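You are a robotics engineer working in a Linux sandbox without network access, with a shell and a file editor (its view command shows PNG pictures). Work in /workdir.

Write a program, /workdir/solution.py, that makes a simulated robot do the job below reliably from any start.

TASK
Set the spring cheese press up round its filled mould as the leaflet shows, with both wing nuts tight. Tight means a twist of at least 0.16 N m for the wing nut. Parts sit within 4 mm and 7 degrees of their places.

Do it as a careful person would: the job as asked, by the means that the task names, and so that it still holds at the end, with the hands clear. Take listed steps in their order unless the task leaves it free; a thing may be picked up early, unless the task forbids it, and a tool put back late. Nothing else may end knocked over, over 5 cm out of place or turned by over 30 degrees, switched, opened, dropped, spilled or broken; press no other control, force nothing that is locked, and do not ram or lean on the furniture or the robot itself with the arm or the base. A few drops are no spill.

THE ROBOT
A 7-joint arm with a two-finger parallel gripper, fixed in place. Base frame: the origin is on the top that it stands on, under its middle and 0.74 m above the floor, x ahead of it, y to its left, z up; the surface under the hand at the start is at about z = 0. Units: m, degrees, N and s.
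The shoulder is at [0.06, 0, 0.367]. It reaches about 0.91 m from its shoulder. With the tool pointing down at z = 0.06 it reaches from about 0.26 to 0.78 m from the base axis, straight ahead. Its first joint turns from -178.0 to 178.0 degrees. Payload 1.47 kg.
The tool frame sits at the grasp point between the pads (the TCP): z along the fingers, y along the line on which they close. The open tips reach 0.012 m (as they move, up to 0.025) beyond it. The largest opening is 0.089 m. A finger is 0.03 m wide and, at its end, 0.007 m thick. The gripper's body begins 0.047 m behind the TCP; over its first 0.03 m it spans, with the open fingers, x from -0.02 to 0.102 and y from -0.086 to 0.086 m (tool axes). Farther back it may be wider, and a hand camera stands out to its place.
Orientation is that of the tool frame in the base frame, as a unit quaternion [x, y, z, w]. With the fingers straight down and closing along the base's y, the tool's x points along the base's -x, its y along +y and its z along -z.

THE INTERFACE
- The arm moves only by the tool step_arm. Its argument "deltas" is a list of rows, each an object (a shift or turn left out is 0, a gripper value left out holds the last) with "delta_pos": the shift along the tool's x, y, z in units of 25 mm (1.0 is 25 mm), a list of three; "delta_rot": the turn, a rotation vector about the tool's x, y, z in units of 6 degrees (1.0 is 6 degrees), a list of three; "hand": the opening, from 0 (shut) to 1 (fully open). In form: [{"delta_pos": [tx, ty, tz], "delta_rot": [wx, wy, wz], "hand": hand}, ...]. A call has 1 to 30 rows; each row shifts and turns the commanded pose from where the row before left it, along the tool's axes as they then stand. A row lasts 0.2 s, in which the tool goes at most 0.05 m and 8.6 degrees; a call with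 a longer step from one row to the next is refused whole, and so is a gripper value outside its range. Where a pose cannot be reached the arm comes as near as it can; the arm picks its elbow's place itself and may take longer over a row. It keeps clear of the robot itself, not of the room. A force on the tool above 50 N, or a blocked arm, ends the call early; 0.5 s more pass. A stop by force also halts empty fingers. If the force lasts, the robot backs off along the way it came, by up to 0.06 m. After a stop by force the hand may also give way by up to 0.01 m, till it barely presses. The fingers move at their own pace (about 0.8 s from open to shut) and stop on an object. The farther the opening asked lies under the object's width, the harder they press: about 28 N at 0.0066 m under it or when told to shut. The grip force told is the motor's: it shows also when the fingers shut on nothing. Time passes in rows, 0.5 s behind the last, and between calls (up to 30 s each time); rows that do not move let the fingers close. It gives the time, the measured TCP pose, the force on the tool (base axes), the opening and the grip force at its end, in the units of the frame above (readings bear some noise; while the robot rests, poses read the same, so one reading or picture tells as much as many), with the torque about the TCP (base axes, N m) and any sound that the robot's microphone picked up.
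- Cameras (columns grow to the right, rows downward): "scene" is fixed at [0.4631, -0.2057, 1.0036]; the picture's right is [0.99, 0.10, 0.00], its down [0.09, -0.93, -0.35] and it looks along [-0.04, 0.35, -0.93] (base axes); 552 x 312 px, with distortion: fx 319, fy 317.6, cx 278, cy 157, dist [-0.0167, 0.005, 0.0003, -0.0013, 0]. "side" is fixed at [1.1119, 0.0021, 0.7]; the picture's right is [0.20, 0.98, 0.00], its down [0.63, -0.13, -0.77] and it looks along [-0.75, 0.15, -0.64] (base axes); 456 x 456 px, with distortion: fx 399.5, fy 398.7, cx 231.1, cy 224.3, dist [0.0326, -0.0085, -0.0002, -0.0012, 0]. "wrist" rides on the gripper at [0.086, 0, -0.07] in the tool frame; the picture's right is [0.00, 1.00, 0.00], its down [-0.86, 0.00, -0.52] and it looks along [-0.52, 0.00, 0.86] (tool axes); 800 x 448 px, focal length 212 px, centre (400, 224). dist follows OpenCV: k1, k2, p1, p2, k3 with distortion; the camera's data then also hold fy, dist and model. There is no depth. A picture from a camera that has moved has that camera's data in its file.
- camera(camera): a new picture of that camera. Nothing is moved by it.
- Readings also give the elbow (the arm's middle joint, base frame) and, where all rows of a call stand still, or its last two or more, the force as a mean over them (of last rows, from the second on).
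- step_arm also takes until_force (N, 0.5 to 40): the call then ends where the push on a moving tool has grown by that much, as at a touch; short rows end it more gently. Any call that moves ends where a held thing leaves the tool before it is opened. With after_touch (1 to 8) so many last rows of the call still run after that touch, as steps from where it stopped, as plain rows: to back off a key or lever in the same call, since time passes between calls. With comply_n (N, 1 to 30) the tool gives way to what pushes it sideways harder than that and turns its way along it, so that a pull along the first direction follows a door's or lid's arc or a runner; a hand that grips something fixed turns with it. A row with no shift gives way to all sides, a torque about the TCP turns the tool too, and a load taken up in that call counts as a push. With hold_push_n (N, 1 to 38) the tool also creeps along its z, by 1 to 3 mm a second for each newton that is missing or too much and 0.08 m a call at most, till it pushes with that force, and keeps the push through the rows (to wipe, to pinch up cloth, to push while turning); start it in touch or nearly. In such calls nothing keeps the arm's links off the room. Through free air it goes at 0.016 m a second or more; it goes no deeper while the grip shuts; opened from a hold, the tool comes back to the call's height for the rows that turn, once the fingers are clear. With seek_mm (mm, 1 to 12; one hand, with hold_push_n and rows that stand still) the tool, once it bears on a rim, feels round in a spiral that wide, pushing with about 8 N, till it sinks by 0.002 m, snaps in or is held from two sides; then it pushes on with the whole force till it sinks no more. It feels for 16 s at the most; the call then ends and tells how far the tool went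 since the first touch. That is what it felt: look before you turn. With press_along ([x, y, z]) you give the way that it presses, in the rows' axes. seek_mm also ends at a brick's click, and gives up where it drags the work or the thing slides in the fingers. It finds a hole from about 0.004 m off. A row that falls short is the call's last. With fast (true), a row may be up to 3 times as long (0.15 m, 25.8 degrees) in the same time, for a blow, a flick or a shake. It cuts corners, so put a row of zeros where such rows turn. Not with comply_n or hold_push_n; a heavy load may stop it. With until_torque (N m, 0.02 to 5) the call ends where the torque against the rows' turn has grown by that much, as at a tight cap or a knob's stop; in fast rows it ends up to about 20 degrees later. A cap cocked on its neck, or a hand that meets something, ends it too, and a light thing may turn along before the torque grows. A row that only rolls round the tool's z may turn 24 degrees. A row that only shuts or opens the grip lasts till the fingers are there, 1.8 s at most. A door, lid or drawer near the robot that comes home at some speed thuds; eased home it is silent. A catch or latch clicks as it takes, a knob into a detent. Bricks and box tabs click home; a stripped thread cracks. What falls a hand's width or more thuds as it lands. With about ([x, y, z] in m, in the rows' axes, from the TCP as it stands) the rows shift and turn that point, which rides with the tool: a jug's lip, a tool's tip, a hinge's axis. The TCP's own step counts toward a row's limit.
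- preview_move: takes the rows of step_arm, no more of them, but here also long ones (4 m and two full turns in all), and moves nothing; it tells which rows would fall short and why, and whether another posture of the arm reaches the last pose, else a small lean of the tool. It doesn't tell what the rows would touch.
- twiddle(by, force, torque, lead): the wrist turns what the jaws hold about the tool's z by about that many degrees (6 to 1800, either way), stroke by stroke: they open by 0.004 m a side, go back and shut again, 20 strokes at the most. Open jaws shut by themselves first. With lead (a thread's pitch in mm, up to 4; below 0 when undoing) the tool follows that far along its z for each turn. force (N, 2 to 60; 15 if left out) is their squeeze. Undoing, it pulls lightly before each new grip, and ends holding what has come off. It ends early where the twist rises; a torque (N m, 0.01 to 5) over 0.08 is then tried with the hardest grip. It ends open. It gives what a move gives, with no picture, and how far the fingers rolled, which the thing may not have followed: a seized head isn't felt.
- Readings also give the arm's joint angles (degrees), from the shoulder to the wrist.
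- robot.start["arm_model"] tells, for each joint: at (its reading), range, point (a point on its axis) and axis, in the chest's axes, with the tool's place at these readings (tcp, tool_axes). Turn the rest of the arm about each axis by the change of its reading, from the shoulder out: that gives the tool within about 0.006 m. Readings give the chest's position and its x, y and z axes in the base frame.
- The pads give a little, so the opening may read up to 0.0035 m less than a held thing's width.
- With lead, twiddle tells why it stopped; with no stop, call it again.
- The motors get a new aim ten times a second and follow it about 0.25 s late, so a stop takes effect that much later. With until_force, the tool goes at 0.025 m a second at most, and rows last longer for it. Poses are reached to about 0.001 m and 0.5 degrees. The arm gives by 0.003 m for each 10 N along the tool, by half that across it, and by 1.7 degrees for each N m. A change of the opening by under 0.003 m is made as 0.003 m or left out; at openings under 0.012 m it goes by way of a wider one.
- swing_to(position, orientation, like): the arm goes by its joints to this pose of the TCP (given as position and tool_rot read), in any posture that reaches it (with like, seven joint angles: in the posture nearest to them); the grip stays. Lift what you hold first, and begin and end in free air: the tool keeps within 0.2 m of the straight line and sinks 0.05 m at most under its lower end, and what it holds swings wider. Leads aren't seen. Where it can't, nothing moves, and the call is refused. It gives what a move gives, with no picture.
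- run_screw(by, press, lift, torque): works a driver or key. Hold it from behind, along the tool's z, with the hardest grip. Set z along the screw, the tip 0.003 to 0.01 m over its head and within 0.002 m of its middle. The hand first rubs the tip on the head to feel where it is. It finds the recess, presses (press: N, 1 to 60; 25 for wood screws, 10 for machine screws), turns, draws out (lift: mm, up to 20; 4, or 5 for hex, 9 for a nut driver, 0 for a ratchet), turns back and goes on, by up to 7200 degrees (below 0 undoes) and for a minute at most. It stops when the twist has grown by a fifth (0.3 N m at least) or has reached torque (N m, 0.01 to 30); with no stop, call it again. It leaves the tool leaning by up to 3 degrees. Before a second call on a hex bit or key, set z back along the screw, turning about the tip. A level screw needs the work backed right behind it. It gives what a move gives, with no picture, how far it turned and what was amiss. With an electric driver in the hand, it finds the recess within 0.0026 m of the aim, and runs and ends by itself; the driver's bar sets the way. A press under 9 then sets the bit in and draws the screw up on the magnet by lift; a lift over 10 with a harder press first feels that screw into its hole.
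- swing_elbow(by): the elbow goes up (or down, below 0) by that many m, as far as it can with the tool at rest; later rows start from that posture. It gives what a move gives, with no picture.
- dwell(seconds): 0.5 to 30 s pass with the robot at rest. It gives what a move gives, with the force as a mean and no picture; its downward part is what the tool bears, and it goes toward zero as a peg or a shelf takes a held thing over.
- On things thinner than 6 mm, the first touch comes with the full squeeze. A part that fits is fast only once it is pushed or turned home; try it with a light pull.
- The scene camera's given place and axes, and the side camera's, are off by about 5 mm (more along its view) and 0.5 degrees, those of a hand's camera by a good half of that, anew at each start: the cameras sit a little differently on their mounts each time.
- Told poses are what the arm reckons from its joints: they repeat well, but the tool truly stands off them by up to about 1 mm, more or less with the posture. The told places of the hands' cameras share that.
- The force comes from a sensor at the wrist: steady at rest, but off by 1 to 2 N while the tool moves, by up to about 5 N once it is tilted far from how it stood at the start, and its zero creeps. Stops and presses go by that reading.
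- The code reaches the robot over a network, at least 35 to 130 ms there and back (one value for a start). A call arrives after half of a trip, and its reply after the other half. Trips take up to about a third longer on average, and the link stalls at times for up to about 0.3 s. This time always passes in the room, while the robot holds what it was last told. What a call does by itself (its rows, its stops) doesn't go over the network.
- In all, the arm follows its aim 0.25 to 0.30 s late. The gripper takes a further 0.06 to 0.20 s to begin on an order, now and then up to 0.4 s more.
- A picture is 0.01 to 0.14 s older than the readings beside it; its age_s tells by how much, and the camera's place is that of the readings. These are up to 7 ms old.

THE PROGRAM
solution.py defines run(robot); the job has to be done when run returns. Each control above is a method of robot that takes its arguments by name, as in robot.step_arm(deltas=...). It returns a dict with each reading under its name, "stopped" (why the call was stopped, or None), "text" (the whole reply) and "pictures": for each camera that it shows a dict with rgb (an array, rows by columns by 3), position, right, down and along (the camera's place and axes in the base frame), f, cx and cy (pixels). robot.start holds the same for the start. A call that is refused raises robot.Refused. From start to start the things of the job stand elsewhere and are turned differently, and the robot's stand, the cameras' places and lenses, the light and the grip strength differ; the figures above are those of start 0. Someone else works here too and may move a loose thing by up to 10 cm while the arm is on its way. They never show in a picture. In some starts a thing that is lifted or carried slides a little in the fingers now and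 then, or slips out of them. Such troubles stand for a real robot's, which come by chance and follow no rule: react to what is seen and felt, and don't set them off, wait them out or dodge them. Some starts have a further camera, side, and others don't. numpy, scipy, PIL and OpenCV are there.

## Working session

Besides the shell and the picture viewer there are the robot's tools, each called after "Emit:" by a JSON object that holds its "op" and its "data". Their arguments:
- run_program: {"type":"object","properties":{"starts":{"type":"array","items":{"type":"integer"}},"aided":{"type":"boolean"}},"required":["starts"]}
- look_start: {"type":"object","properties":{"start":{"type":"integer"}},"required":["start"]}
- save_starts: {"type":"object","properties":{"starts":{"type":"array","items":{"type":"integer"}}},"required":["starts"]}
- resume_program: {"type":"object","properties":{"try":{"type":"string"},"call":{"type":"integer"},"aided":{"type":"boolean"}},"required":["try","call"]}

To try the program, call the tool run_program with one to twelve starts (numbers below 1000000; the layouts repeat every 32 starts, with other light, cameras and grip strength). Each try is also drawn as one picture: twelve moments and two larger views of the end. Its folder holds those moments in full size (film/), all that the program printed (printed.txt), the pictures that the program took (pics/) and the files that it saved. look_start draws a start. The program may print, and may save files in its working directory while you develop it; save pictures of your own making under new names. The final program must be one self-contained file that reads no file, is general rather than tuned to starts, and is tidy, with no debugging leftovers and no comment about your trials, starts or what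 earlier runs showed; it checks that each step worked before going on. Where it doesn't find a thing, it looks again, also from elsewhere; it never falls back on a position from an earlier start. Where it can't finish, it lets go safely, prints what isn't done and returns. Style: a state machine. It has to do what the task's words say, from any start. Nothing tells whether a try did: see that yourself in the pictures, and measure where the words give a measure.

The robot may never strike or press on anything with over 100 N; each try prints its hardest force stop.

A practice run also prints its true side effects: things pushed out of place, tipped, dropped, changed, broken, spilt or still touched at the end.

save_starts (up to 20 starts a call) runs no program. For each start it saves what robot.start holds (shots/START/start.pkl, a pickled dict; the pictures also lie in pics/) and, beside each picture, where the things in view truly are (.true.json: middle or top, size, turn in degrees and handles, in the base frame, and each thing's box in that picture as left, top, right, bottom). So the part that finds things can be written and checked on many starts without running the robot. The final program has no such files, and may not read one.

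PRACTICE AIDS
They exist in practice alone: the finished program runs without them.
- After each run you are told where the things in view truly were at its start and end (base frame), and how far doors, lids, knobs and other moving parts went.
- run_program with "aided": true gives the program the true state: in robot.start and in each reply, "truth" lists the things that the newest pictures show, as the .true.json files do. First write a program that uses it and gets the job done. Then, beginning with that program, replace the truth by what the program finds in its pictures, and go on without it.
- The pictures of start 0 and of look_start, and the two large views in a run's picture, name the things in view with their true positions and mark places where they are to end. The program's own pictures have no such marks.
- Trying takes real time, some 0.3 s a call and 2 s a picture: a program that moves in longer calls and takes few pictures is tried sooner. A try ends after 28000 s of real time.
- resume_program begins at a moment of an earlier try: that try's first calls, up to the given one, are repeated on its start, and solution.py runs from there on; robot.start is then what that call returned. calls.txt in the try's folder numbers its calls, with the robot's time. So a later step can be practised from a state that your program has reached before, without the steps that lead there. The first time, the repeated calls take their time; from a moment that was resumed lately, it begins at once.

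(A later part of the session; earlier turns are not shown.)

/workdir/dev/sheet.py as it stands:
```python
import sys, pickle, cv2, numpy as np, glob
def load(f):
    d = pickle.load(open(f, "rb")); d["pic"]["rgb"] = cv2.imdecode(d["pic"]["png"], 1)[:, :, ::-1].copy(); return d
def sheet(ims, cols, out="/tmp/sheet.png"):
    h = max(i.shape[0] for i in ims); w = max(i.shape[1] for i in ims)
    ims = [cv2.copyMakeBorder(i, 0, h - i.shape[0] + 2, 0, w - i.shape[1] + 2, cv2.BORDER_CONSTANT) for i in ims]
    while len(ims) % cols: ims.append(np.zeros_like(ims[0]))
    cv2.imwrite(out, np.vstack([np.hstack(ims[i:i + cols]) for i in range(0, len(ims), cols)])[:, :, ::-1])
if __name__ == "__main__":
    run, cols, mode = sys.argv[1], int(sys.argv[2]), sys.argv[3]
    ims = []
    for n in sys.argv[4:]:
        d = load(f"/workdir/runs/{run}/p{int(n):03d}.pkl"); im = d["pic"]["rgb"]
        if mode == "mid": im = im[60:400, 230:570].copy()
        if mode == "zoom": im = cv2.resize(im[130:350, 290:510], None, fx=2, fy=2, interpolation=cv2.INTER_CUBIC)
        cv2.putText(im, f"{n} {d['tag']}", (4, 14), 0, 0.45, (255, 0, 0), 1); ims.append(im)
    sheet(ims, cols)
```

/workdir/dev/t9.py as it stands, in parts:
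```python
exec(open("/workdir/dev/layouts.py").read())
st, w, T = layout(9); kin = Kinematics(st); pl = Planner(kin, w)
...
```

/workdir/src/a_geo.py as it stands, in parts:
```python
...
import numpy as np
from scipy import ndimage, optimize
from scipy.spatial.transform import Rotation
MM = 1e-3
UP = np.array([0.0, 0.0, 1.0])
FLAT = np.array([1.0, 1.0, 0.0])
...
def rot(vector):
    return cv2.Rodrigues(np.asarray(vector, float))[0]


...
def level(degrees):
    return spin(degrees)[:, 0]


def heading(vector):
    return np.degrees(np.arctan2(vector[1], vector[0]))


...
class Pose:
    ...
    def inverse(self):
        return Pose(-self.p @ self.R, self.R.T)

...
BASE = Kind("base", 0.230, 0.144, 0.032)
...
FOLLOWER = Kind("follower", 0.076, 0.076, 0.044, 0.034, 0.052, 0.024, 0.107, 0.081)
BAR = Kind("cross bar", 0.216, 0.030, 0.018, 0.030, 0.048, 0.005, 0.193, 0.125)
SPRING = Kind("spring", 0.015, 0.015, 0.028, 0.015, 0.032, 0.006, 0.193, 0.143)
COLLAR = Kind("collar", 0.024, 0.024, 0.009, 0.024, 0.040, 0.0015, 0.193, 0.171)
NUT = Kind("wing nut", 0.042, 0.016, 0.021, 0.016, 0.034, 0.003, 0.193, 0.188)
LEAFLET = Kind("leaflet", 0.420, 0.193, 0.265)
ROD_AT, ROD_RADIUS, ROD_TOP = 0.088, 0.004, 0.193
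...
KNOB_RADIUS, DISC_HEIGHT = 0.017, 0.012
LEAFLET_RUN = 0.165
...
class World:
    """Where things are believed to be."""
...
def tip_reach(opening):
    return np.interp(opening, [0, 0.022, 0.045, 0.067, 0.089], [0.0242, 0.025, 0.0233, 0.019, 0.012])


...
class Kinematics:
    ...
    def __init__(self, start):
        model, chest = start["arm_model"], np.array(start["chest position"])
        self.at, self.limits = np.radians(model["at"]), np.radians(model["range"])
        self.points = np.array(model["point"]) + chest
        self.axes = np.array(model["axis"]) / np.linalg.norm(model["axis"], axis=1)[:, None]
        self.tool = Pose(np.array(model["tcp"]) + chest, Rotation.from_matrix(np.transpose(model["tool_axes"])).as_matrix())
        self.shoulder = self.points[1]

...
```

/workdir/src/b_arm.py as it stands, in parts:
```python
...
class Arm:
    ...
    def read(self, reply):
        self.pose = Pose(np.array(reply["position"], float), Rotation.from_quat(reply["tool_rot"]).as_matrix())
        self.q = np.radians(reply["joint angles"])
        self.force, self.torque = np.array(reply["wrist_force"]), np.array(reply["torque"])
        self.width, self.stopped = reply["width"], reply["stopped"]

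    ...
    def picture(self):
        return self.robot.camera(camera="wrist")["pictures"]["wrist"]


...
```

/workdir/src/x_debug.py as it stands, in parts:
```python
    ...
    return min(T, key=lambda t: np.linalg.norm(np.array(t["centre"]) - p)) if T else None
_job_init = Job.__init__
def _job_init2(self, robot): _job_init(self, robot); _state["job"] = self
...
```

```bash
cd /workdir; sed -i 's/^from scipy import ndimage, optimize/from scipy import ndimage, optimize, spatial/' src/a_geo.py; cat > src/c1_shapes.py <<'E'


# ---------------------------------------------------------------- shapes, as the camera sees them

def line(a, b):
    """Points of an edge, each with the edge's direction: (n, 2, 3)."""
    a, b = np.array(a, float), np.array(b, float)
    length = np.linalg.norm(b - a)
    count = int(np.clip(length / (2.5 * MM), 2, 40))
    points = a + (b - a) * ((np.arange(count) + 0.5) / count)[:, None]
    return np.stack([points, np.tile((b - a) / length, (count, 1))], 1)


def ring(radius, middle):
    angles = np.linspace(0, 2 * np.pi, int(np.clip(radius / (0.35 * MM), 14, 64)), endpoint=False)
    out = np.c_[np.cos(angles), np.sin(angles), 0 * angles]
    return np.stack([middle + radius * out, np.cross(UP, out)], 1)


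class Body:
    """A convex piece of something; it hides what lies behind it."""

    def __init__(self, corners, edges=()):
        self.faces = np.unique(spatial.ConvexHull(corners).equations.round(6), axis=0)
        self.fixed_edges = list(edges)

    def edges(self, eye):
        return self.fixed_edges

    def hides(self, points, eye):
        height = points @ self.faces[:, :3].T + self.faces[:, 3] + 0.15 * MM
        climb = (eye - points) @ self.faces[:, :3].T
        crossing = -height / np.where(climb == 0, 1e-12, climb)
        return np.where(climb < 0, crossing, 0).max(1, initial=0) < np.where(climb >= 0, crossing, 1).min(1, initial=1)


class Drum(Body):
    """An upright cylinder; marks are the radii of further circles on its top."""

    def __init__(self, radius, bottom, top, at=(0, 0), marks=(), rims=True):
        self.radius, self.ends = radius, np.array([(*at, bottom), (*at, top)], float)
        rings = [ring(radius, end) for end in self.ends]
        super().__init__(np.vstack(rings)[::2, 0], rings * rims + [ring(mark, self.ends[1]) for mark in marks])

    def edges(self, eye):
        toward = (eye - self.ends[0]) * FLAT
        turn = np.degrees(np.arccos(min(1, self.radius / np.linalg.norm(toward))))
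        return self.fixed_edges + [line(*(self.ends + self.radius * level(heading(toward) + side * turn))) for side in (-1, 1)]


def prism(outline, thickness, marks=()):
    """An outline in x and z, drawn out along y."""
    sides = [np.insert(np.array(outline, float), 1, side * thickness / 2, axis=1) for side in (-1, 1)]
    edges = [line(a, b) for side in sides for a, b in zip(side, np.roll(side, 1, 0))] + [line(a, b) for a, b in zip(*sides)]
    return Body(np.vstack(sides), edges + list(marks))


def block(kind, marks=()):
    return prism([(x * kind.length / 2, z * kind.height) for x, z in ((-1, 0), (1, 0), (1, 1), (-1, 1))], kind.width, marks)


def leaflet_face():
    corners = np.array([(x * LEAFLET.length / 2, up * LEAFLET_RUN - LEAFLET.width / 2, up * LEAFLET.height)
                        for x, up in ((-1, 0), (1, 0), (1, 1), (-1, 1))])
    return Body(np.vstack([corners, corners + [0, 2 * MM, 0]]), [line(a, b) for a, b in zip(corners, np.roll(corners, 1, 0))])


WING = np.array([(8, 2), (14, 4.5), (21, 16), (19, 21), (12, 20), (7, 12)]) * MM
SHAPES = {
    BASE: [block(BASE)] + [Drum(ROD_RADIUS, 0.042, ROD_TOP - MM, (side * ROD_AT, 0)) for side in (-1, 1)],
    LEAFLET: [leaflet_face()],
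    DISH: [Drum(0.054, 0, DISH.height, marks=[0.051])],
    MOULD: [Drum(0.042, 0, MOULD.height, marks=[0.039])],
    FOLLOWER: [Drum(0.038, 0, DISC_HEIGHT), Drum(KNOB_RADIUS, DISC_HEIGHT, FOLLOWER.height)],
    BAR: [block(BAR, [ring(4.6 * MM, [side * ROD_AT, 0, BAR.height]) for side in (-1, 1)])],
    SPRING: [Drum(7.5 * MM, 0, SPRING.height, marks=[5.5 * MM])],
    COLLAR: [Drum(0.012, 0, COLLAR.height, marks=[4.6 * MM])],
    NUT: [Drum(0.008, 0, 0.012, marks=[4.3 * MM])] + [prism(WING * [side, 1], 4 * MM) for side in (-1, 1)],
}


def box(x, y, z):
    return Body(np.array([(a, b, c) for a in x for b in y for c in z]))


STAND_BODIES = [box((-0.135, 0.140), (-0.130, 0.220), (0.065, 0.105)), Drum(0.11, 0, 0.07), Drum(0.07, 0.1, 0.4, (0.06, 0)),
                Drum(0.035, 0.1, 1, (-0.09, 0.17))]


def hand_bodies(opening):
    """The gripper, in the tool frame."""
    tip, pad, bodies = tip_reach(opening), opening / 2, [box((-0.025, 0.022), (-0.05, 0.05), (-0.13, -0.044))]
    for side in (-1, 1):
        bodies.append(box((-0.0155, 0.0155), (side * pad, side * (pad + 0.008)), (tip - 0.06, tip + 0.5 * MM)))
        linkage = ((pad, tip - 0.016), (pad + 0.012, tip - 0.016), (pad + 0.024, tip - 0.044), (pad, tip - 0.06))
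        knuckle = ((pad, tip - 0.042), (pad + 0.024, tip - 0.040), (0.063 + 0.31 * opening, -0.064), (0.02, -0.064))
        bodies += [Body(np.array([(x, side * y, z) for x in (-0.016, 0.016) for y, z in part])) for part in (linkage, knuckle)]
    return bodies


def hidden(points, eye, things):
    """Which points lie behind one of the things, given as (pose, bodies)."""
    behind = np.zeros(len(points), bool)
    for pose, bodies in things:
        inward = pose.inverse()
        for body in bodies:
            behind |= body.hides(inward(points), inward(eye))
    return behind
E
cat > src/c2_view.py <<'E'


# ---------------------------------------------------------------- pictures

def sample(image, pixels):
    pixels = np.asarray(pixels, np.float32)
    return cv2.remap(image, pixels.reshape(len(pixels), -1, 2), None, cv2.INTER_LINEAR).reshape(pixels.shape[:-1] + image.shape[2:])


def blur(image, sigma):
    return cv2.GaussianBlur(image, (0, 0), sigma)


class View:
    """A picture of the hand's camera. mount is the camera's true pose in the frame that it is told to have."""

    def __init__(self, picture, tool, opening, mount):
        axes = Rotation.from_matrix(np.transpose([picture["right"], picture["down"], picture["along"]])).as_matrix()
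        self.told, self.mount = Pose(np.array(picture["position"], float), axes), mount
        self.focal, self.centre = picture["f"], np.array([picture["cx"], picture["cy"]]) - 0.5
        self.tool, self.hand = tool, (tool, hand_bodies(opening))
        rgb = blur(picture["rgb"].astype(np.float32), 0.6)
        self.size = np.array(rgb.shape[1::-1])
        red, green, blue = np.log(rgb + 4).transpose(2, 0, 1)
        self.light, self.warmth = (red + green + blue) / 3, red - (green + blue) / 2
        self.yellow = green - blue
        scale = 8 * (blur(rgb.mean(2), 6)[..., None] + 25)
        self.slopes = [cv2.Sobel(rgb, cv2.CV_32F, dx, 1 - dx) / scale for dx in (1, 0)]

    @property
    def camera(self):
        return self.told @ Pose(self.mount[:3], rot(self.mount[3:]))

    def project(self, points):
        local = self.camera.inverse()(points)
        return local[..., :2] / np.maximum(local[..., 2:], MM) * self.focal + self.centre

    def on_table(self, pixels):
        camera = self.camera
        rays = np.c_[(pixels - self.centre) / self.focal, np.ones(len(pixels))] @ camera.R.T
        return camera.p - rays * camera.p[2] / np.minimum(rays[:, 2:], -1e-3)

    def shows(self, points, things):
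        pixels = self.project(points)
        return (np.abs(pixels - self.size / 2) < self.size / 2 - 4).all(1) & ~hidden(points, self.camera.p, [self.hand, *things])

    def edges(self, kind, pose, things):
        """The edge points of a part that show in this picture, in the part's frame."""
        edges = np.vstack([edge for body in SHAPES[kind] for edge in body.edges(pose.inverse()(self.camera.p))])
        return edges[self.shows(pose(edges[:, 0]), [(pose, SHAPES[kind]), *things])]

    def normals(self, points, directions):
        """Where edge points lie in the picture, and the way across the edge there."""
        pixels = self.project(points)
        along = self.project(points + directions * 0.1 * MM) - pixels
        return pixels, along[..., ::-1] * [1, -1] / (np.linalg.norm(along, axis=-1, keepdims=True) + 1e-9)

    def contrast(self, pixels, normals):
        """How sharply the colour changes across an edge, and not along it."""
        dx, dy = (sample(slope, pixels) for slope in self.slopes)
        nx, ny = normals[..., :1].astype(np.float32), normals[..., 1:].astype(np.float32)
        across, along = np.linalg.norm(dx * nx + dy * ny, axis=-1), np.linalg.norm(dx * ny - dy * nx, axis=-1)
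        return np.maximum(across - 0.5 * along, 0)


def belief(contrast):
    return contrast ** 2 / (contrast ** 2 + 0.04 ** 2)


class Fit:
    """Fits a part's edges to pictures.

    The part may shift along and turn about given axes, by about spread (three lengths, three angles)."""
    STEPS = np.arange(-4, 4.1, 0.5)

    def __init__(self, kind, prior, axes, spread, views, things):
        self.kind, self.prior, self.axes, self.views, self.things = kind, prior, axes, views, things
        self.spread = np.r_[spread[:3], np.radians(spread[3:])]
        self.pivot = prior(UP * kind.height / 2)
        self.pose, self.quality = prior, 0.0

    def moved(self, changes):
        """Places and axes of the part after changes (m, 6), which are in units of the spread."""
        changes = changes * self.spread
        turns = Rotation.from_rotvec(changes[:, 3:] @ self.axes.T).as_matrix()
        return self.pivot + changes[:, :3] @ self.axes.T + turns @ (self.prior.p - self.pivot), turns @ self.prior.R

    def posed(self, change):
        places, axes = self.moved(change[None])
        return Pose(places[0], axes[0])

    def seen(self, change):
        sights = [(view, view.edges(self.kind, self.posed(change), self.things)) for view in self.views]
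        return [(view, edges) for view, edges in sights if len(edges) > 8]

    def drawn(self, view, edges, changes):
        places, axes = self.moved(changes)
        return view.normals(edges[:, 0] @ axes.transpose(0, 2, 1) + places[:, None], edges[:, 1] @ axes.transpose(0, 2, 1))

    def refine(self, change, sights):
        """Pulls the edge points to the nearest edges in the pictures. Returns the change and the share that met one."""
        for reach in (2.5, 2, 1.5, 1.2, 1, 1):
            rows, misses, weights = [], [], []
            for view, edges in sights:
                pixels, normals = self.drawn(view, edges, change + np.vstack([np.zeros(6), 1e-3 * np.eye(6)]))
                rows.append(((pixels[1:] - pixels[0]) * normals[0]).sum(-1).T / 1e-3)
                across = normals[0][:, None]
                profile = view.contrast(pixels[0][:, None] + across * self.STEPS[:, None], across)
                left, here, right = profile[:, :-2], profile[:, 1:-1], profile[:, 2:]
                peaks = self.STEPS[1:-1] + 0.25 * (right - left) / np.maximum(2 * here - left - right, 1e-6)
                worth = ((here >= left) & (here > right)) * belief(here) / (1 + (peaks / reach) ** 2) ** 2
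                best = np.arange(len(edges)), worth.argmax(1)
                misses.append(peaks[best] * (worth[best] > 0))
                weights.append(worth[best])
            J, miss, weight = np.vstack(rows), np.concatenate(misses), np.concatenate(weights)
            trust = weight * 150 / len(weight)
            change = change + np.linalg.solve(J.T * trust @ J + np.eye(6), J.T * trust @ miss - change)
        return change, weight.mean()

    def solve(self, tries=2000):
        """Tries poses at random within the spread, and refines the best of them."""
        sights = self.seen(np.zeros(6))
        if not sights:
            return self
        changes = np.random.default_rng(0).normal(size=(tries, 6)) * np.linspace(0, 1.3, tries)[:, None] ** 0.5
        stride = 1 + sum(len(edges) for _, edges in sights) // 150
        scores = np.hstack([belief(view.contrast(*self.drawn(view, edges[::stride], changes))) for view, edges in sights]).mean(1)
        found = [self.refine(change, sights) for change in changes[[0, *np.argsort(-scores)[:1 + tries // 400]]]]
        change = max(found, key=lambda result: result[1] - 0.004 * result[0] @ result[0])[0]
        sights = self.seen(change)
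        if sights:
            change, self.quality = self.refine(change, sights)
            self.pose = self.posed(change)
        return self
E
cat > src/c3_eyes.py <<'E'


# ---------------------------------------------------------------- finding things

def table_warmth(views):
    """The table is the coolest large thing in view."""
    levels = np.arange(-0.5, 0.3, 0.01)
    counts = sum(np.histogram(blur(view.warmth, 1.5)[view.light > 3.7], levels)[0] for view in views)
    counts = ndimage.gaussian_filter1d(counts.astype(float), 1.5)
    peaks = (counts == ndimage.maximum_filter1d(counts, 5)) & (counts > 0.15 * counts.max())
    return levels[np.argmax(peaks)] + 0.005


def table_grid(cell):
    return np.dstack([*np.meshgrid(np.arange(-0.45, 1.05, cell), np.arange(-1, 1, cell)), np.zeros((len(np.arange(-1, 1, cell)), len(np.arange(-0.45, 1.05, cell))))])


def calibrate(views, mount, warmth):
    """Finds how the camera sits on its mount: the table's grain must come out in the same place in all views."""
    cell = 1.5 * MM
    grid = table_grid(cell)
    for pyramid in (1, 0):
        tops = []
        for view in views:
            pixels, eye = view.project(grid), view.camera.p
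            table = cv2.erode((blur(view.warmth, 1.5) < warmth + 0.1).astype(np.float32), np.ones((5, 5)))
            good = ((sample(table, pixels) > 0.99) & (np.linalg.norm(grid - eye, axis=2) < 1.7 * eye[2])).astype(np.float32)
            light = sample(view.light, pixels) * good
            fine, coarse = (blur(light, sigma) / (blur(good, sigma) + 1e-4) for sigma in (1, 4))
            tops.append(((128 + 127 * np.tanh(15 * (fine - coarse) * good)).astype(np.uint8),
                         cv2.erode(good.astype(np.uint8), np.ones((25, 25)))))
        matches = []
        for i, j in zip(*np.tril_indices(len(views), -1)):
            spots = cv2.goodFeaturesToTrack(tops[i][0], 60, 0.02, 15, mask=tops[i][1] & tops[j][1], blockSize=15)
            if spots is not None:
                others, found, _ = cv2.calcOpticalFlowPyrLK(tops[i][0], tops[j][0], spots, None, winSize=(31, 31), maxLevel=pyramid)
                matches.append([(view, view.project(grid[0, 0] + np.insert(cells[found > 0], 2, 0, axis=1) * cell))
                                for view, cells in ((views[i], spots), (views[j], others))])

        def misses(guess):
            mount[:] = guess
            gaps = [(a.on_table(in_a) - b.on_table(in_b))[:, :2].ravel() for (a, in_a), (b, in_b) in matches]
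            return np.concatenate(gaps + [guess[:3] * 0.2, guess[3:] * 0.1]) / MM

        mount[:] = optimize.least_squares(misses, mount.copy(), loss="cauchy", f_scale=0.7, x_scale=MM).x
E
cat > dev/h.py <<'E'
import sys, glob, pickle, time, json, os; sys.path.insert(0, "/workdir/dev")
src = "".join(open(f"/workdir/src/{n}.py").read() for n in ("a_geo", "b_arm", "c1_shapes", "c2_view", "c3_eyes"))
exec(compile(src, "src", "exec"))
x = open("/workdir/src/x_debug.py").read(); exec(x[x.index("_NAMES"):x.index("_job_init")])
from sheet import load, sheet
np.set_printoptions(precision=2, suppress=True, linewidth=200)
def trace(*a): pass
KINDS = {k.name: k for k in SHAPES}
def pic(run, n, mount):
    d = load(f"/workdir/runs/{run}/p{n:03d}.pkl"); v = View(d["pic"], Pose(*d["belief"]["tool"]), d["width"], mount); v.rgb = d["pic"]["rgb"]; v.d = d; v.n = n
    return v
def mount_of(run):
    f = f"/workdir/dev/mount_{run}.npy"
    if not os.path.exists(f):
        m = np.zeros(6); V = [pic(run, n, m) for n in range(1, 7)]; calibrate(V, m, table_warmth(V)); np.save(f, m)
    return np.load(f)
def world_of(v):
    w = World(); P = [w.base, w.leaflet] + w.steps; b = v.d["belief"]
    for p, (pose, fitted) in zip(P, b["parts"]): p.pose, p.fitted = pose and Pose(*pose), fitted
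    return w, (P[b["part"]] if b["part"] is not None else None), b["hold"] and Pose(*b["hold"])
def overlay(v, items, things=(), zoom=3, half=75, at=None):
    c = v.project(at if at is not None else items[0][1](UP * items[0][0].height / 2)); x0, y0 = int(np.clip(c[0] - half, 0, 800 - 2 * half)), int(np.clip(c[1] - half, 0, 448 - 2 * half))
    im = cv2.resize(v.rgb[y0:y0 + 2 * half, x0:x0 + 2 * half], None, fx=zoom, fy=zoom, interpolation=cv2.INTER_CUBIC)
    for kind, pose, *col in items:
        for u in v.project(pose(v.edges(kind, pose, [t for t in things if t[1] is not SHAPES[kind] or np.linalg.norm(t[0].p - pose.p) > 0.02])[:, 0])):
            cv2.circle(im, tuple(np.round(((u - [x0, y0] + 0.5) * zoom - 0.5) * 16).astype(int)), 14, col[0] if col else (255, 0, 0), -1, cv2.LINE_AA, 4)
    return im
RUNS = ["016_start1", "016_start6", "016_start10"] + [f"018_start{s}" for s in (2, 3, 5, 7, 8, 9, 12, 21)]
E
cat > /tmp/t1.py <<'E'
exec(open("/workdir/dev/h.py").read())
for run in RUNS:
    t = time.time(); m = mount_of(run); V = [pic(run, n, m) for n in range(1, 7)]
    print(run, m[:3] * 1e3, np.degrees(m[3:]), "warmth", round(table_warmth(V), 3), round(time.time() - t, 1))
v = pic("018_start2", 3, mount_of("018_start2")); ims = []
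for n in (3, 8, 27, 60):
    v = pic("018_start2", n, mount_of("018_start2")); uv = np.dstack(np.meshgrid(np.arange(800), np.arange(448))).reshape(-1, 2); c = v.camera
    P = c(np.c_[(uv - v.centre) / v.focal, np.ones(len(uv))] * 0.3)
    H = hidden(P, c.p, [v.hand]).reshape(448, 800); im = v.rgb.copy(); im[cv2.morphologyEx(H.astype(np.uint8), cv2.MORPH_GRADIENT, np.ones((2, 2))) > 0] = (0, 255, 0); ims.append(im[180:, 100:700])
sheet(ims, 2)
E
python3 /tmp/t1.py
```

```text
016_start1 [3.29 2.84 3.58] [ 0.02  0.   -0.03] warmth -0.095 2.2
016_start6 [-4.2  -0.25 -1.07] [ 0.15 -0.    0.08] warmth -0.015 2.0
016_start10 [ 0.32 -1.1  -1.36] [-0.49  0.42  0.37] warmth -0.045 1.9
018_start2 [ 1.42 -0.52 -0.07] [ 0.06  0.21 -0.18] warmth -0.085 2.0
018_start3 [ 1.23  3.51 -5.2 ] [ 0.16  0.09 -0.11] warmth -0.085 1.9
018_start5 [ 2.05  2.44 -3.18] [-0.17  0.08  0.05] warmth -0.075 1.9
018_start7 [ 0.67 -1.55 -0.65] [0.12 0.29 0.39] warmth -0.085 2.0
018_start8 [-0.77 -1.68 -6.41] [-0.21  0.03  0.18] warmth -0.025 1.9
018_start9 [-1.1  -2.4   0.99] [0.14 0.14 0.09] warmth -0.005 1.9
018_start12 [-0.14 -1.07 -1.23] [0.21 0.12 0.11] warmth -0.025 2.1
018_start21 [-3.32 -2.19 -5.06] [-0.15  0.17 -0.18] warmth -0.065 2.1
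```

View /tmp/sheet.png

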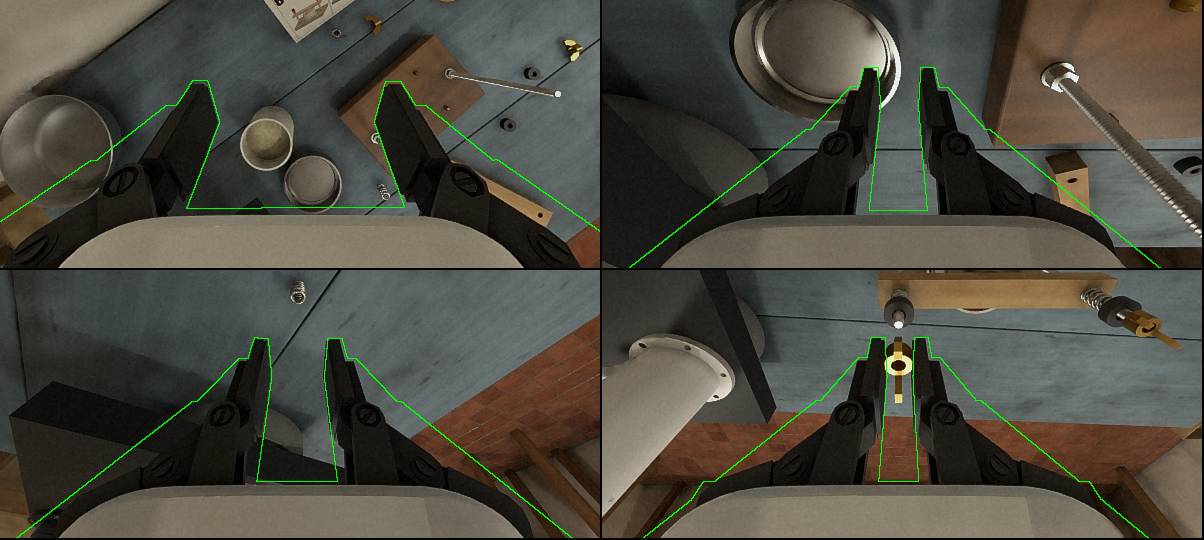

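```bash
cd /workdir; ls; wc -l src/*; cat build.sh; cat src/a_geo.py
```

```text
__pycache__
build.sh
dev
pics
runs
shots
solution.py
src
start0
  332 src/a_geo.py
  218 src/b_arm.py
  108 src/c1_shapes.py
  134 src/c2_view.py
   45 src/c3_eyes.py
  380 src/d_job.py
   42 src/x_debug.py
   42 src/y_trutheyes.py
 1301 total
#!/bin/bash
cd /workdir
case $1 in
 truth) cat src/a_geo.py src/b_arm.py src/d_job.py src/x_debug.py src/y_trutheyes.py > solution.py;;
 debug) cat src/a_geo.py src/b_arm.py src/c_vision.py src/d_job.py src/x_debug.py src/z_debugeyes.py > solution.py;;
esac
python3 -m py_compile solution.py
"""Sets a spring cheese press up round its mould and tightens both wing nuts.

Every part is found with the hand's camera, by fitting a model of its shape to the pictures. Grasps and arm
postures are chosen against a model of the obstacles. A state machine (Job) works through the leaflet's steps,
checks each one, and fetches a part again if it was moved or has slipped.
"""
from dataclasses import dataclass, field

import cv2
import numpy as np
from scipy import ndimage, optimize, spatial
from scipy.spatial.transform import Rotation

MM = 1e-3
UP = np.array([0.0, 0.0, 1.0])
FLAT = np.array([1.0, 1.0, 0.0])


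class Setback(Exception):
    """A step did not work; it may be tried again."""


# ---------------------------------------------------------------- geometry

def rot(vector):
    return cv2.Rodrigues(np.asarray(vector, float))[0]


def rotvec(R):
    return Rotation.from_matrix(R).as_rotvec()


def spin(degrees):
    return rot(UP * np.radians(degrees))


def level(degrees):
    return spin(degrees)[:, 0]


def heading(vector):
    return np.degrees(np.arctan2(vector[1], vector[0]))


def wrap(degrees, period=360):
    return (degrees + period / 2) % period - period / 2


def apart(a, b):
    return float(np.hypot(a[0] - b[0], a[1] - b[1]))


def down(yaw, tilt=0):
    """Tool axes: x heads for yaw, and the fingers lean from straight down toward x by tilt."""
    return spin(yaw) @ np.diag([1.0, -1.0, -1.0]) @ rot([0, np.radians(tilt), 0])


@dataclass
class Pose:
    p: np.ndarray
    R: np.ndarray = field(default_factory=lambda: np.eye(3))

    def __matmul__(self, other):
        return Pose(self(other.p), self.R @ other.R)

    def __call__(self, points):
        return np.asarray(points) @ self.R.T + self.p

    def inverse(self):
        return Pose(-self.p @ self.R, self.R.T)

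    def shifted(self, shift):
        return Pose(self.p + shift, self.R)

    def turned(self, turn, about):
        return Pose(about + turn @ (self.p - about), turn @ self.R)

    @property
    def yaw(self):
        return heading(self.R[:, 0])

    @property
    def lean(self):
        return np.degrees(np.arccos(np.clip(self.R[2, 2], -1, 1)))


# ---------------------------------------------------------------- the press

@dataclass(frozen=True)
class Kind:
    """A part's size. Its frame lies in the middle of its underside, with z up and x along its length."""
    name: str
    length: float
    width: float
    height: float
    held_width: float = 0    # of the place where the jaws take it
    opening: float = 0       # of the jaws on their way to it
    tips_at: float = 0       # height of the finger tips on it
    mouth: float = 0         # height at which it meets what it is fitted to
    seat: float = 0          # height of its underside in the finished press

    @property
    def is_round(self):
        return self.length == self.width


BASE = Kind("base", 0.230, 0.144, 0.032)
DISH = Kind("drip dish", 0.108, 0.108, 0.020, 0.005, 0.024, 0.009, 0.042, 0.032)
MOULD = Kind("mould", 0.084, 0.084, 0.072, 0.084, 0.089, 0.040, 0.041, 0.035)
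FOLLOWER = Kind("follower", 0.076, 0.076, 0.044, 0.034, 0.052, 0.024, 0.107, 0.081)
BAR = Kind("cross bar", 0.216, 0.030, 0.018, 0.030, 0.048, 0.005, 0.193, 0.125)
SPRING = Kind("spring", 0.015, 0.015, 0.028, 0.015, 0.032, 0.006, 0.193, 0.143)
COLLAR = Kind("collar", 0.024, 0.024, 0.009, 0.024, 0.040, 0.0015, 0.193, 0.171)
NUT = Kind("wing nut", 0.042, 0.016, 0.021, 0.016, 0.034, 0.003, 0.193, 0.188)
LEAFLET = Kind("leaflet", 0.420, 0.193, 0.265)

ROD_AT, ROD_RADIUS, ROD_TOP = 0.088, 0.004, 0.193
PEG_AT = 0.043
PITCH = 1.25 * MM
KNOB_RADIUS, DISC_HEIGHT = 0.017, 0.012
LEAFLET_RUN = 0.165


@dataclass(eq=False)
class Part:
    kind: Kind
    pose: Pose = None
    rod: int = 0             # -1 or 1 for a part that goes on one rod
    fitted: bool = False
    tight: bool = False
    strokes: int = 0         # half turns that a nut has had

    @property
    def upright(self):
        return self.pose.lean < 20

    @property
    def middle(self):
        return self.pose(UP * self.kind.height / 2)

    def hull(self):
        """Points round the part's bottom and top, in its own frame."""
        kind = self.kind
        if kind.is_round:
            angles = np.linspace(0, 2 * np.pi, 16, endpoint=False)
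            outline = np.c_[np.cos(angles), np.sin(angles)] * kind.width / 2
        else:
            outline = np.array([(x * kind.length, y * kind.width) for x in np.linspace(-0.5, 0.5, 11) for y in (-0.5, 0.5)])
        top = outline * (2 * KNOB_RADIUS / kind.width if kind is FOLLOWER else 1)
        return np.vstack([np.c_[outline, np.zeros(len(outline))], np.c_[top, np.full(len(top), kind.height)]])

    def solids(self):
        kind, pose = self.kind, self.pose
        top = pose(self.hull())[:, 2].max()
        if not self.upright:
            size = max(kind.length, kind.height) / 2
            return [post(self.middle, size, top)]
        if kind is BASE:
            return [slab(pose, kind.length, kind.width, top)] + \
                [post(pose([side * ROD_AT, 0, 0]), ROD_RADIUS, ROD_TOP) for side in (-1, 1)] + \
                [post(pose([x * PEG_AT, y * PEG_AT, 0]), 0.003, 0.041) for x in (-1, 1) for y in (-1, 1)]
        if kind is FOLLOWER:
            return [post(pose.p, kind.width / 2, pose.p[2] + DISC_HEIGHT), post(pose.p, KNOB_RADIUS, top)]
        return [post(pose.p, kind.width / 2, top) if kind.is_round else slab(pose, kind.length, kind.width, top)]


# ---------------------------------------------------------------- obstacles

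def post(at, radius, top):
    return at[0], at[1], 0, 0, 0, radius, top


def slab(pose, length, width, top):
    return pose.p[0], pose.p[1], np.radians(pose.yaw), length / 2, width / 2, 0, top


STAND_PLATE = slab(Pose(np.array([0.003, 0.045, 0])), 0.266, 0.340, 0.100)
STAND_POST = post((-0.09, 0.17), 0.045, 1.0)
ARM_FOOT = post((0.06, 0), 0.065, 0.45)
LINK_OBSTACLES = (STAND_PLATE, post((-0.09, 0.17), 0.005, 1.0))    # the robot itself gives the post its berth
LAST_AZIMUTH = 85         # the forearm is clear of the post up to here


def gaps(solids, points):
    """Distance of each point from the nearest solid. A solid is a rounded box that rises from the table."""
    x, y, yaw, a, b, radius, top = np.array(solids).T
    dx, dy = points[..., :1] - x, points[..., 1:2] - y
    u = np.abs(dx * np.cos(yaw) + dy * np.sin(yaw)) - a
    v = np.abs(dy * np.cos(yaw) - dx * np.sin(yaw)) - b
    beside = np.hypot(np.maximum(u, 0), np.maximum(v, 0)) + np.minimum(np.maximum(u, v), 0) - radius
    above = points[..., 2:] - top
    outside = np.hypot(np.maximum(beside, 0), np.maximum(above, 0))
    return (outside + np.minimum(np.maximum(beside, above), 0)).min(-1)


class World:
    """Where things are believed to be."""

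    def __init__(self):
        self.base, self.leaflet = Part(BASE), Part(LEAFLET)
        self.steps = [Part(kind) for kind in (DISH, MOULD, FOLLOWER, BAR)] + \
            [Part(kind, rod=rod) for kind in (SPRING, COLLAR, NUT) for rod in (1, -1)]
        self.nuts = self.steps[-2:]
        self.bare_spots = np.zeros((0, 3))

    def known(self, but=()):
        return [part for part in [self.base] + self.steps if part.pose is not None and part not in but]

    def seat(self, part):
        return self.base.pose @ Pose(np.array([part.rod * ROD_AT, 0, part.kind.seat]))

    def place(self, part, pose):
        """Notes a part's pose; what is fitted to the base goes with it."""
        if part is self.base and part.pose is not None:
            for other in self.steps:
                if other.fitted:
                    other.pose = pose @ part.pose.inverse() @ other.pose
        part.pose = pose

    def room(self, balls, but=(), fixed=(STAND_PLATE, STAND_POST, ARM_FOOT)):
        """The least distance of balls (..., n, 4) from everything on the table."""
        points = balls[..., :3]
        gap = gaps([solid for part in self.known(but) for solid in part.solids()] + list(fixed), points)
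        pose = self.leaflet.pose
        if pose is not None:
            slope = np.array([0, -LEAFLET.height, LEAFLET_RUN]) / np.hypot(LEAFLET.height, LEAFLET_RUN)
            face = (pose.inverse()(points) + [0, LEAFLET.width / 2, 0]) @ slope
            card = gaps([slab(pose, LEAFLET.length, LEAFLET.width, LEAFLET.height)], points)
            wall = gaps([slab(pose @ Pose(np.array([0, 0.62, 0])), 3, 1, 2)], points)
            gap = np.minimum(gap, np.minimum(np.maximum(card, face), wall))
        return (gap - balls[..., 3]).min(-1)


# ---------------------------------------------------------------- the robot's shape

FULL_OPENING = 0.089
PAD_HALF = 0.015


def tip_reach(opening):
    return np.interp(opening, [0, 0.022, 0.045, 0.067, 0.089], [0.0242, 0.025, 0.0233, 0.019, 0.012])


def finger_balls(opening):
    tip, pad = tip_reach(opening), opening / 2
    rows = [(0.0115, pad + 0.0035, tip - 0.0035, 0.0035), (0.010, pad + 0.005, tip - 0.015, 0.005),
            (0.009, pad + 0.007, tip - 0.030, 0.007), (0.007, pad + 0.011, tip - 0.046, 0.011),
            (0.006, pad + 0.026, tip - 0.061, 0.013), (0.006, 0.046 + 0.31 * opening, -0.068, 0.014)]
    return np.array([(i * x, side * y, z, r) for x, y, z, r in rows for i in (-1, 0, 1) for side in (-1, 1)])


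PALM_BALLS = np.array(
    [(x, y, -0.055, 0.008) for x in (-0.013, 0, 0.013) for y in np.linspace(-0.042, 0.042, 7)] +
    [(0, y, z, r) for y in (-0.026, 0, 0.026) for z, r in ((-0.078, 0.028), (-0.100, 0.031))] +
    [(0, y, -0.128, 0.039) for y in (-0.015, 0.015)] +
    [(0, 0, z, 0.046) for z in np.linspace(-0.16, -0.26, 5)] +
    [(-0.040, y, z, 0.018) for y in (-0.010, 0.010) for z in (-0.098, -0.122)] +
    [(0.086, 0, -0.072, 0.021), (0.066, 0, -0.092, 0.011), (0.048, 0, -0.108, 0.011),
     (0, 0.048, -0.162, 0.014)])


def carried(balls, pose):
    return np.c_[pose(balls[:, :3]), balls[:, 3]]


class Kinematics:
    """The arm's chain of joints; angles are in radians."""
    TURN_SCALE = 0.3

    def __init__(self, start):
        model, chest = start["arm_model"], np.array(start["chest position"])
        self.at, self.limits = np.radians(model["at"]), np.radians(model["range"])
        self.points = np.array(model["point"]) + chest
        self.axes = np.array(model["axis"]) / np.linalg.norm(model["axis"], axis=1)[:, None]
        self.tool = Pose(np.array(model["tcp"]) + chest, Rotation.from_matrix(np.transpose(model["tool_axes"])).as_matrix())
        self.shoulder = self.points[1]

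    def azimuth(self, point):
        return heading(point - self.shoulder)

    def around(self, azimuth, radius, height):
        return self.shoulder * FLAT + radius * level(azimuth) + UP * height

    def chain(self, q):
        link, points, axes = Pose(np.zeros(3)), [], []
        for point, axis, change in zip(self.points, self.axes, q - self.at):
            points.append(link(point))
            axes.append(link.R @ axis)
            turn = rot(axis * change)
            link = link @ Pose(point - turn @ point, turn)
        return link @ self.tool, np.array(points), np.array(axes)

    def forward(self, q):
        return self.chain(q)[0]

    def link_balls(self, q):
        _, points, axes = self.chain(q)
        elbow, wrist = points[3], points[5]
        balls = [(*(wrist - axes[4] * back), 0.055) for back in (0.06, 0.12, 0.18, 0.24, 0.30)]
        balls += [(*(wrist + axes[5] * side - axes[4] * back), 0.05) for side in (-0.05, 0, 0.05) for back in (0, 0.06)]
        return np.array(balls + [(*elbow, 0.085)])

    def toward(self, q, pose, weights=1.0):
        """One least-motion step toward a pose: new joints, the error before it, and the Jacobian."""
        now, points, axes = self.chain(q)
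        error = np.r_[pose.p - now.p, self.TURN_SCALE * rotvec(pose.R @ now.R.T)]
        J = np.vstack([np.cross(axes, now.p - points).T, self.TURN_SCALE * axes.T]) * weights
        step = weights * (J.T @ np.linalg.solve(J @ J.T + 2e-5 * np.eye(6), error))
        step *= min(1, 0.4 / (np.abs(step).max() + 1e-9))
        return np.clip(q + step, self.limits[:, 0] + 0.06, self.limits[:, 1] - 0.06), np.linalg.norm(error), J

    def solve(self, pose, elbow=0):
        """Joints that reach the pose with the third joint at elbow degrees, or None."""
        azimuth = self.azimuth(pose.p)
        roll = wrap(azimuth - heading(np.cross(UP, pose.R[:, 1])))
        q = np.radians([azimuth - 0.8 * elbow, 25, elbow, 115, 0, 40, roll])
        for _ in range(40):
            q, error, _ = self.toward(q, pose, np.array([1, 1, 0, 1, 0.5, 1, 1]))
            if error < 0.3 * MM:
                return q
        return None

    def glide(self, q, shift):
        """Joints after a straight shift as the robot makes it (None if out of reach), and how freely it goes."""
        start, freedom = self.forward(q), 1.0
        for part in np.linspace(0, 1, 2 + int(np.linalg.norm(shift) / 0.02)):
            for _ in range(3):
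                q, error, J = self.toward(q, start.shifted(shift * part))
            if error > MM:
                return None, 0
            freedom = min(freedom, np.linalg.svd(J, compute_uv=False)[-1])
        return q, freedom
```

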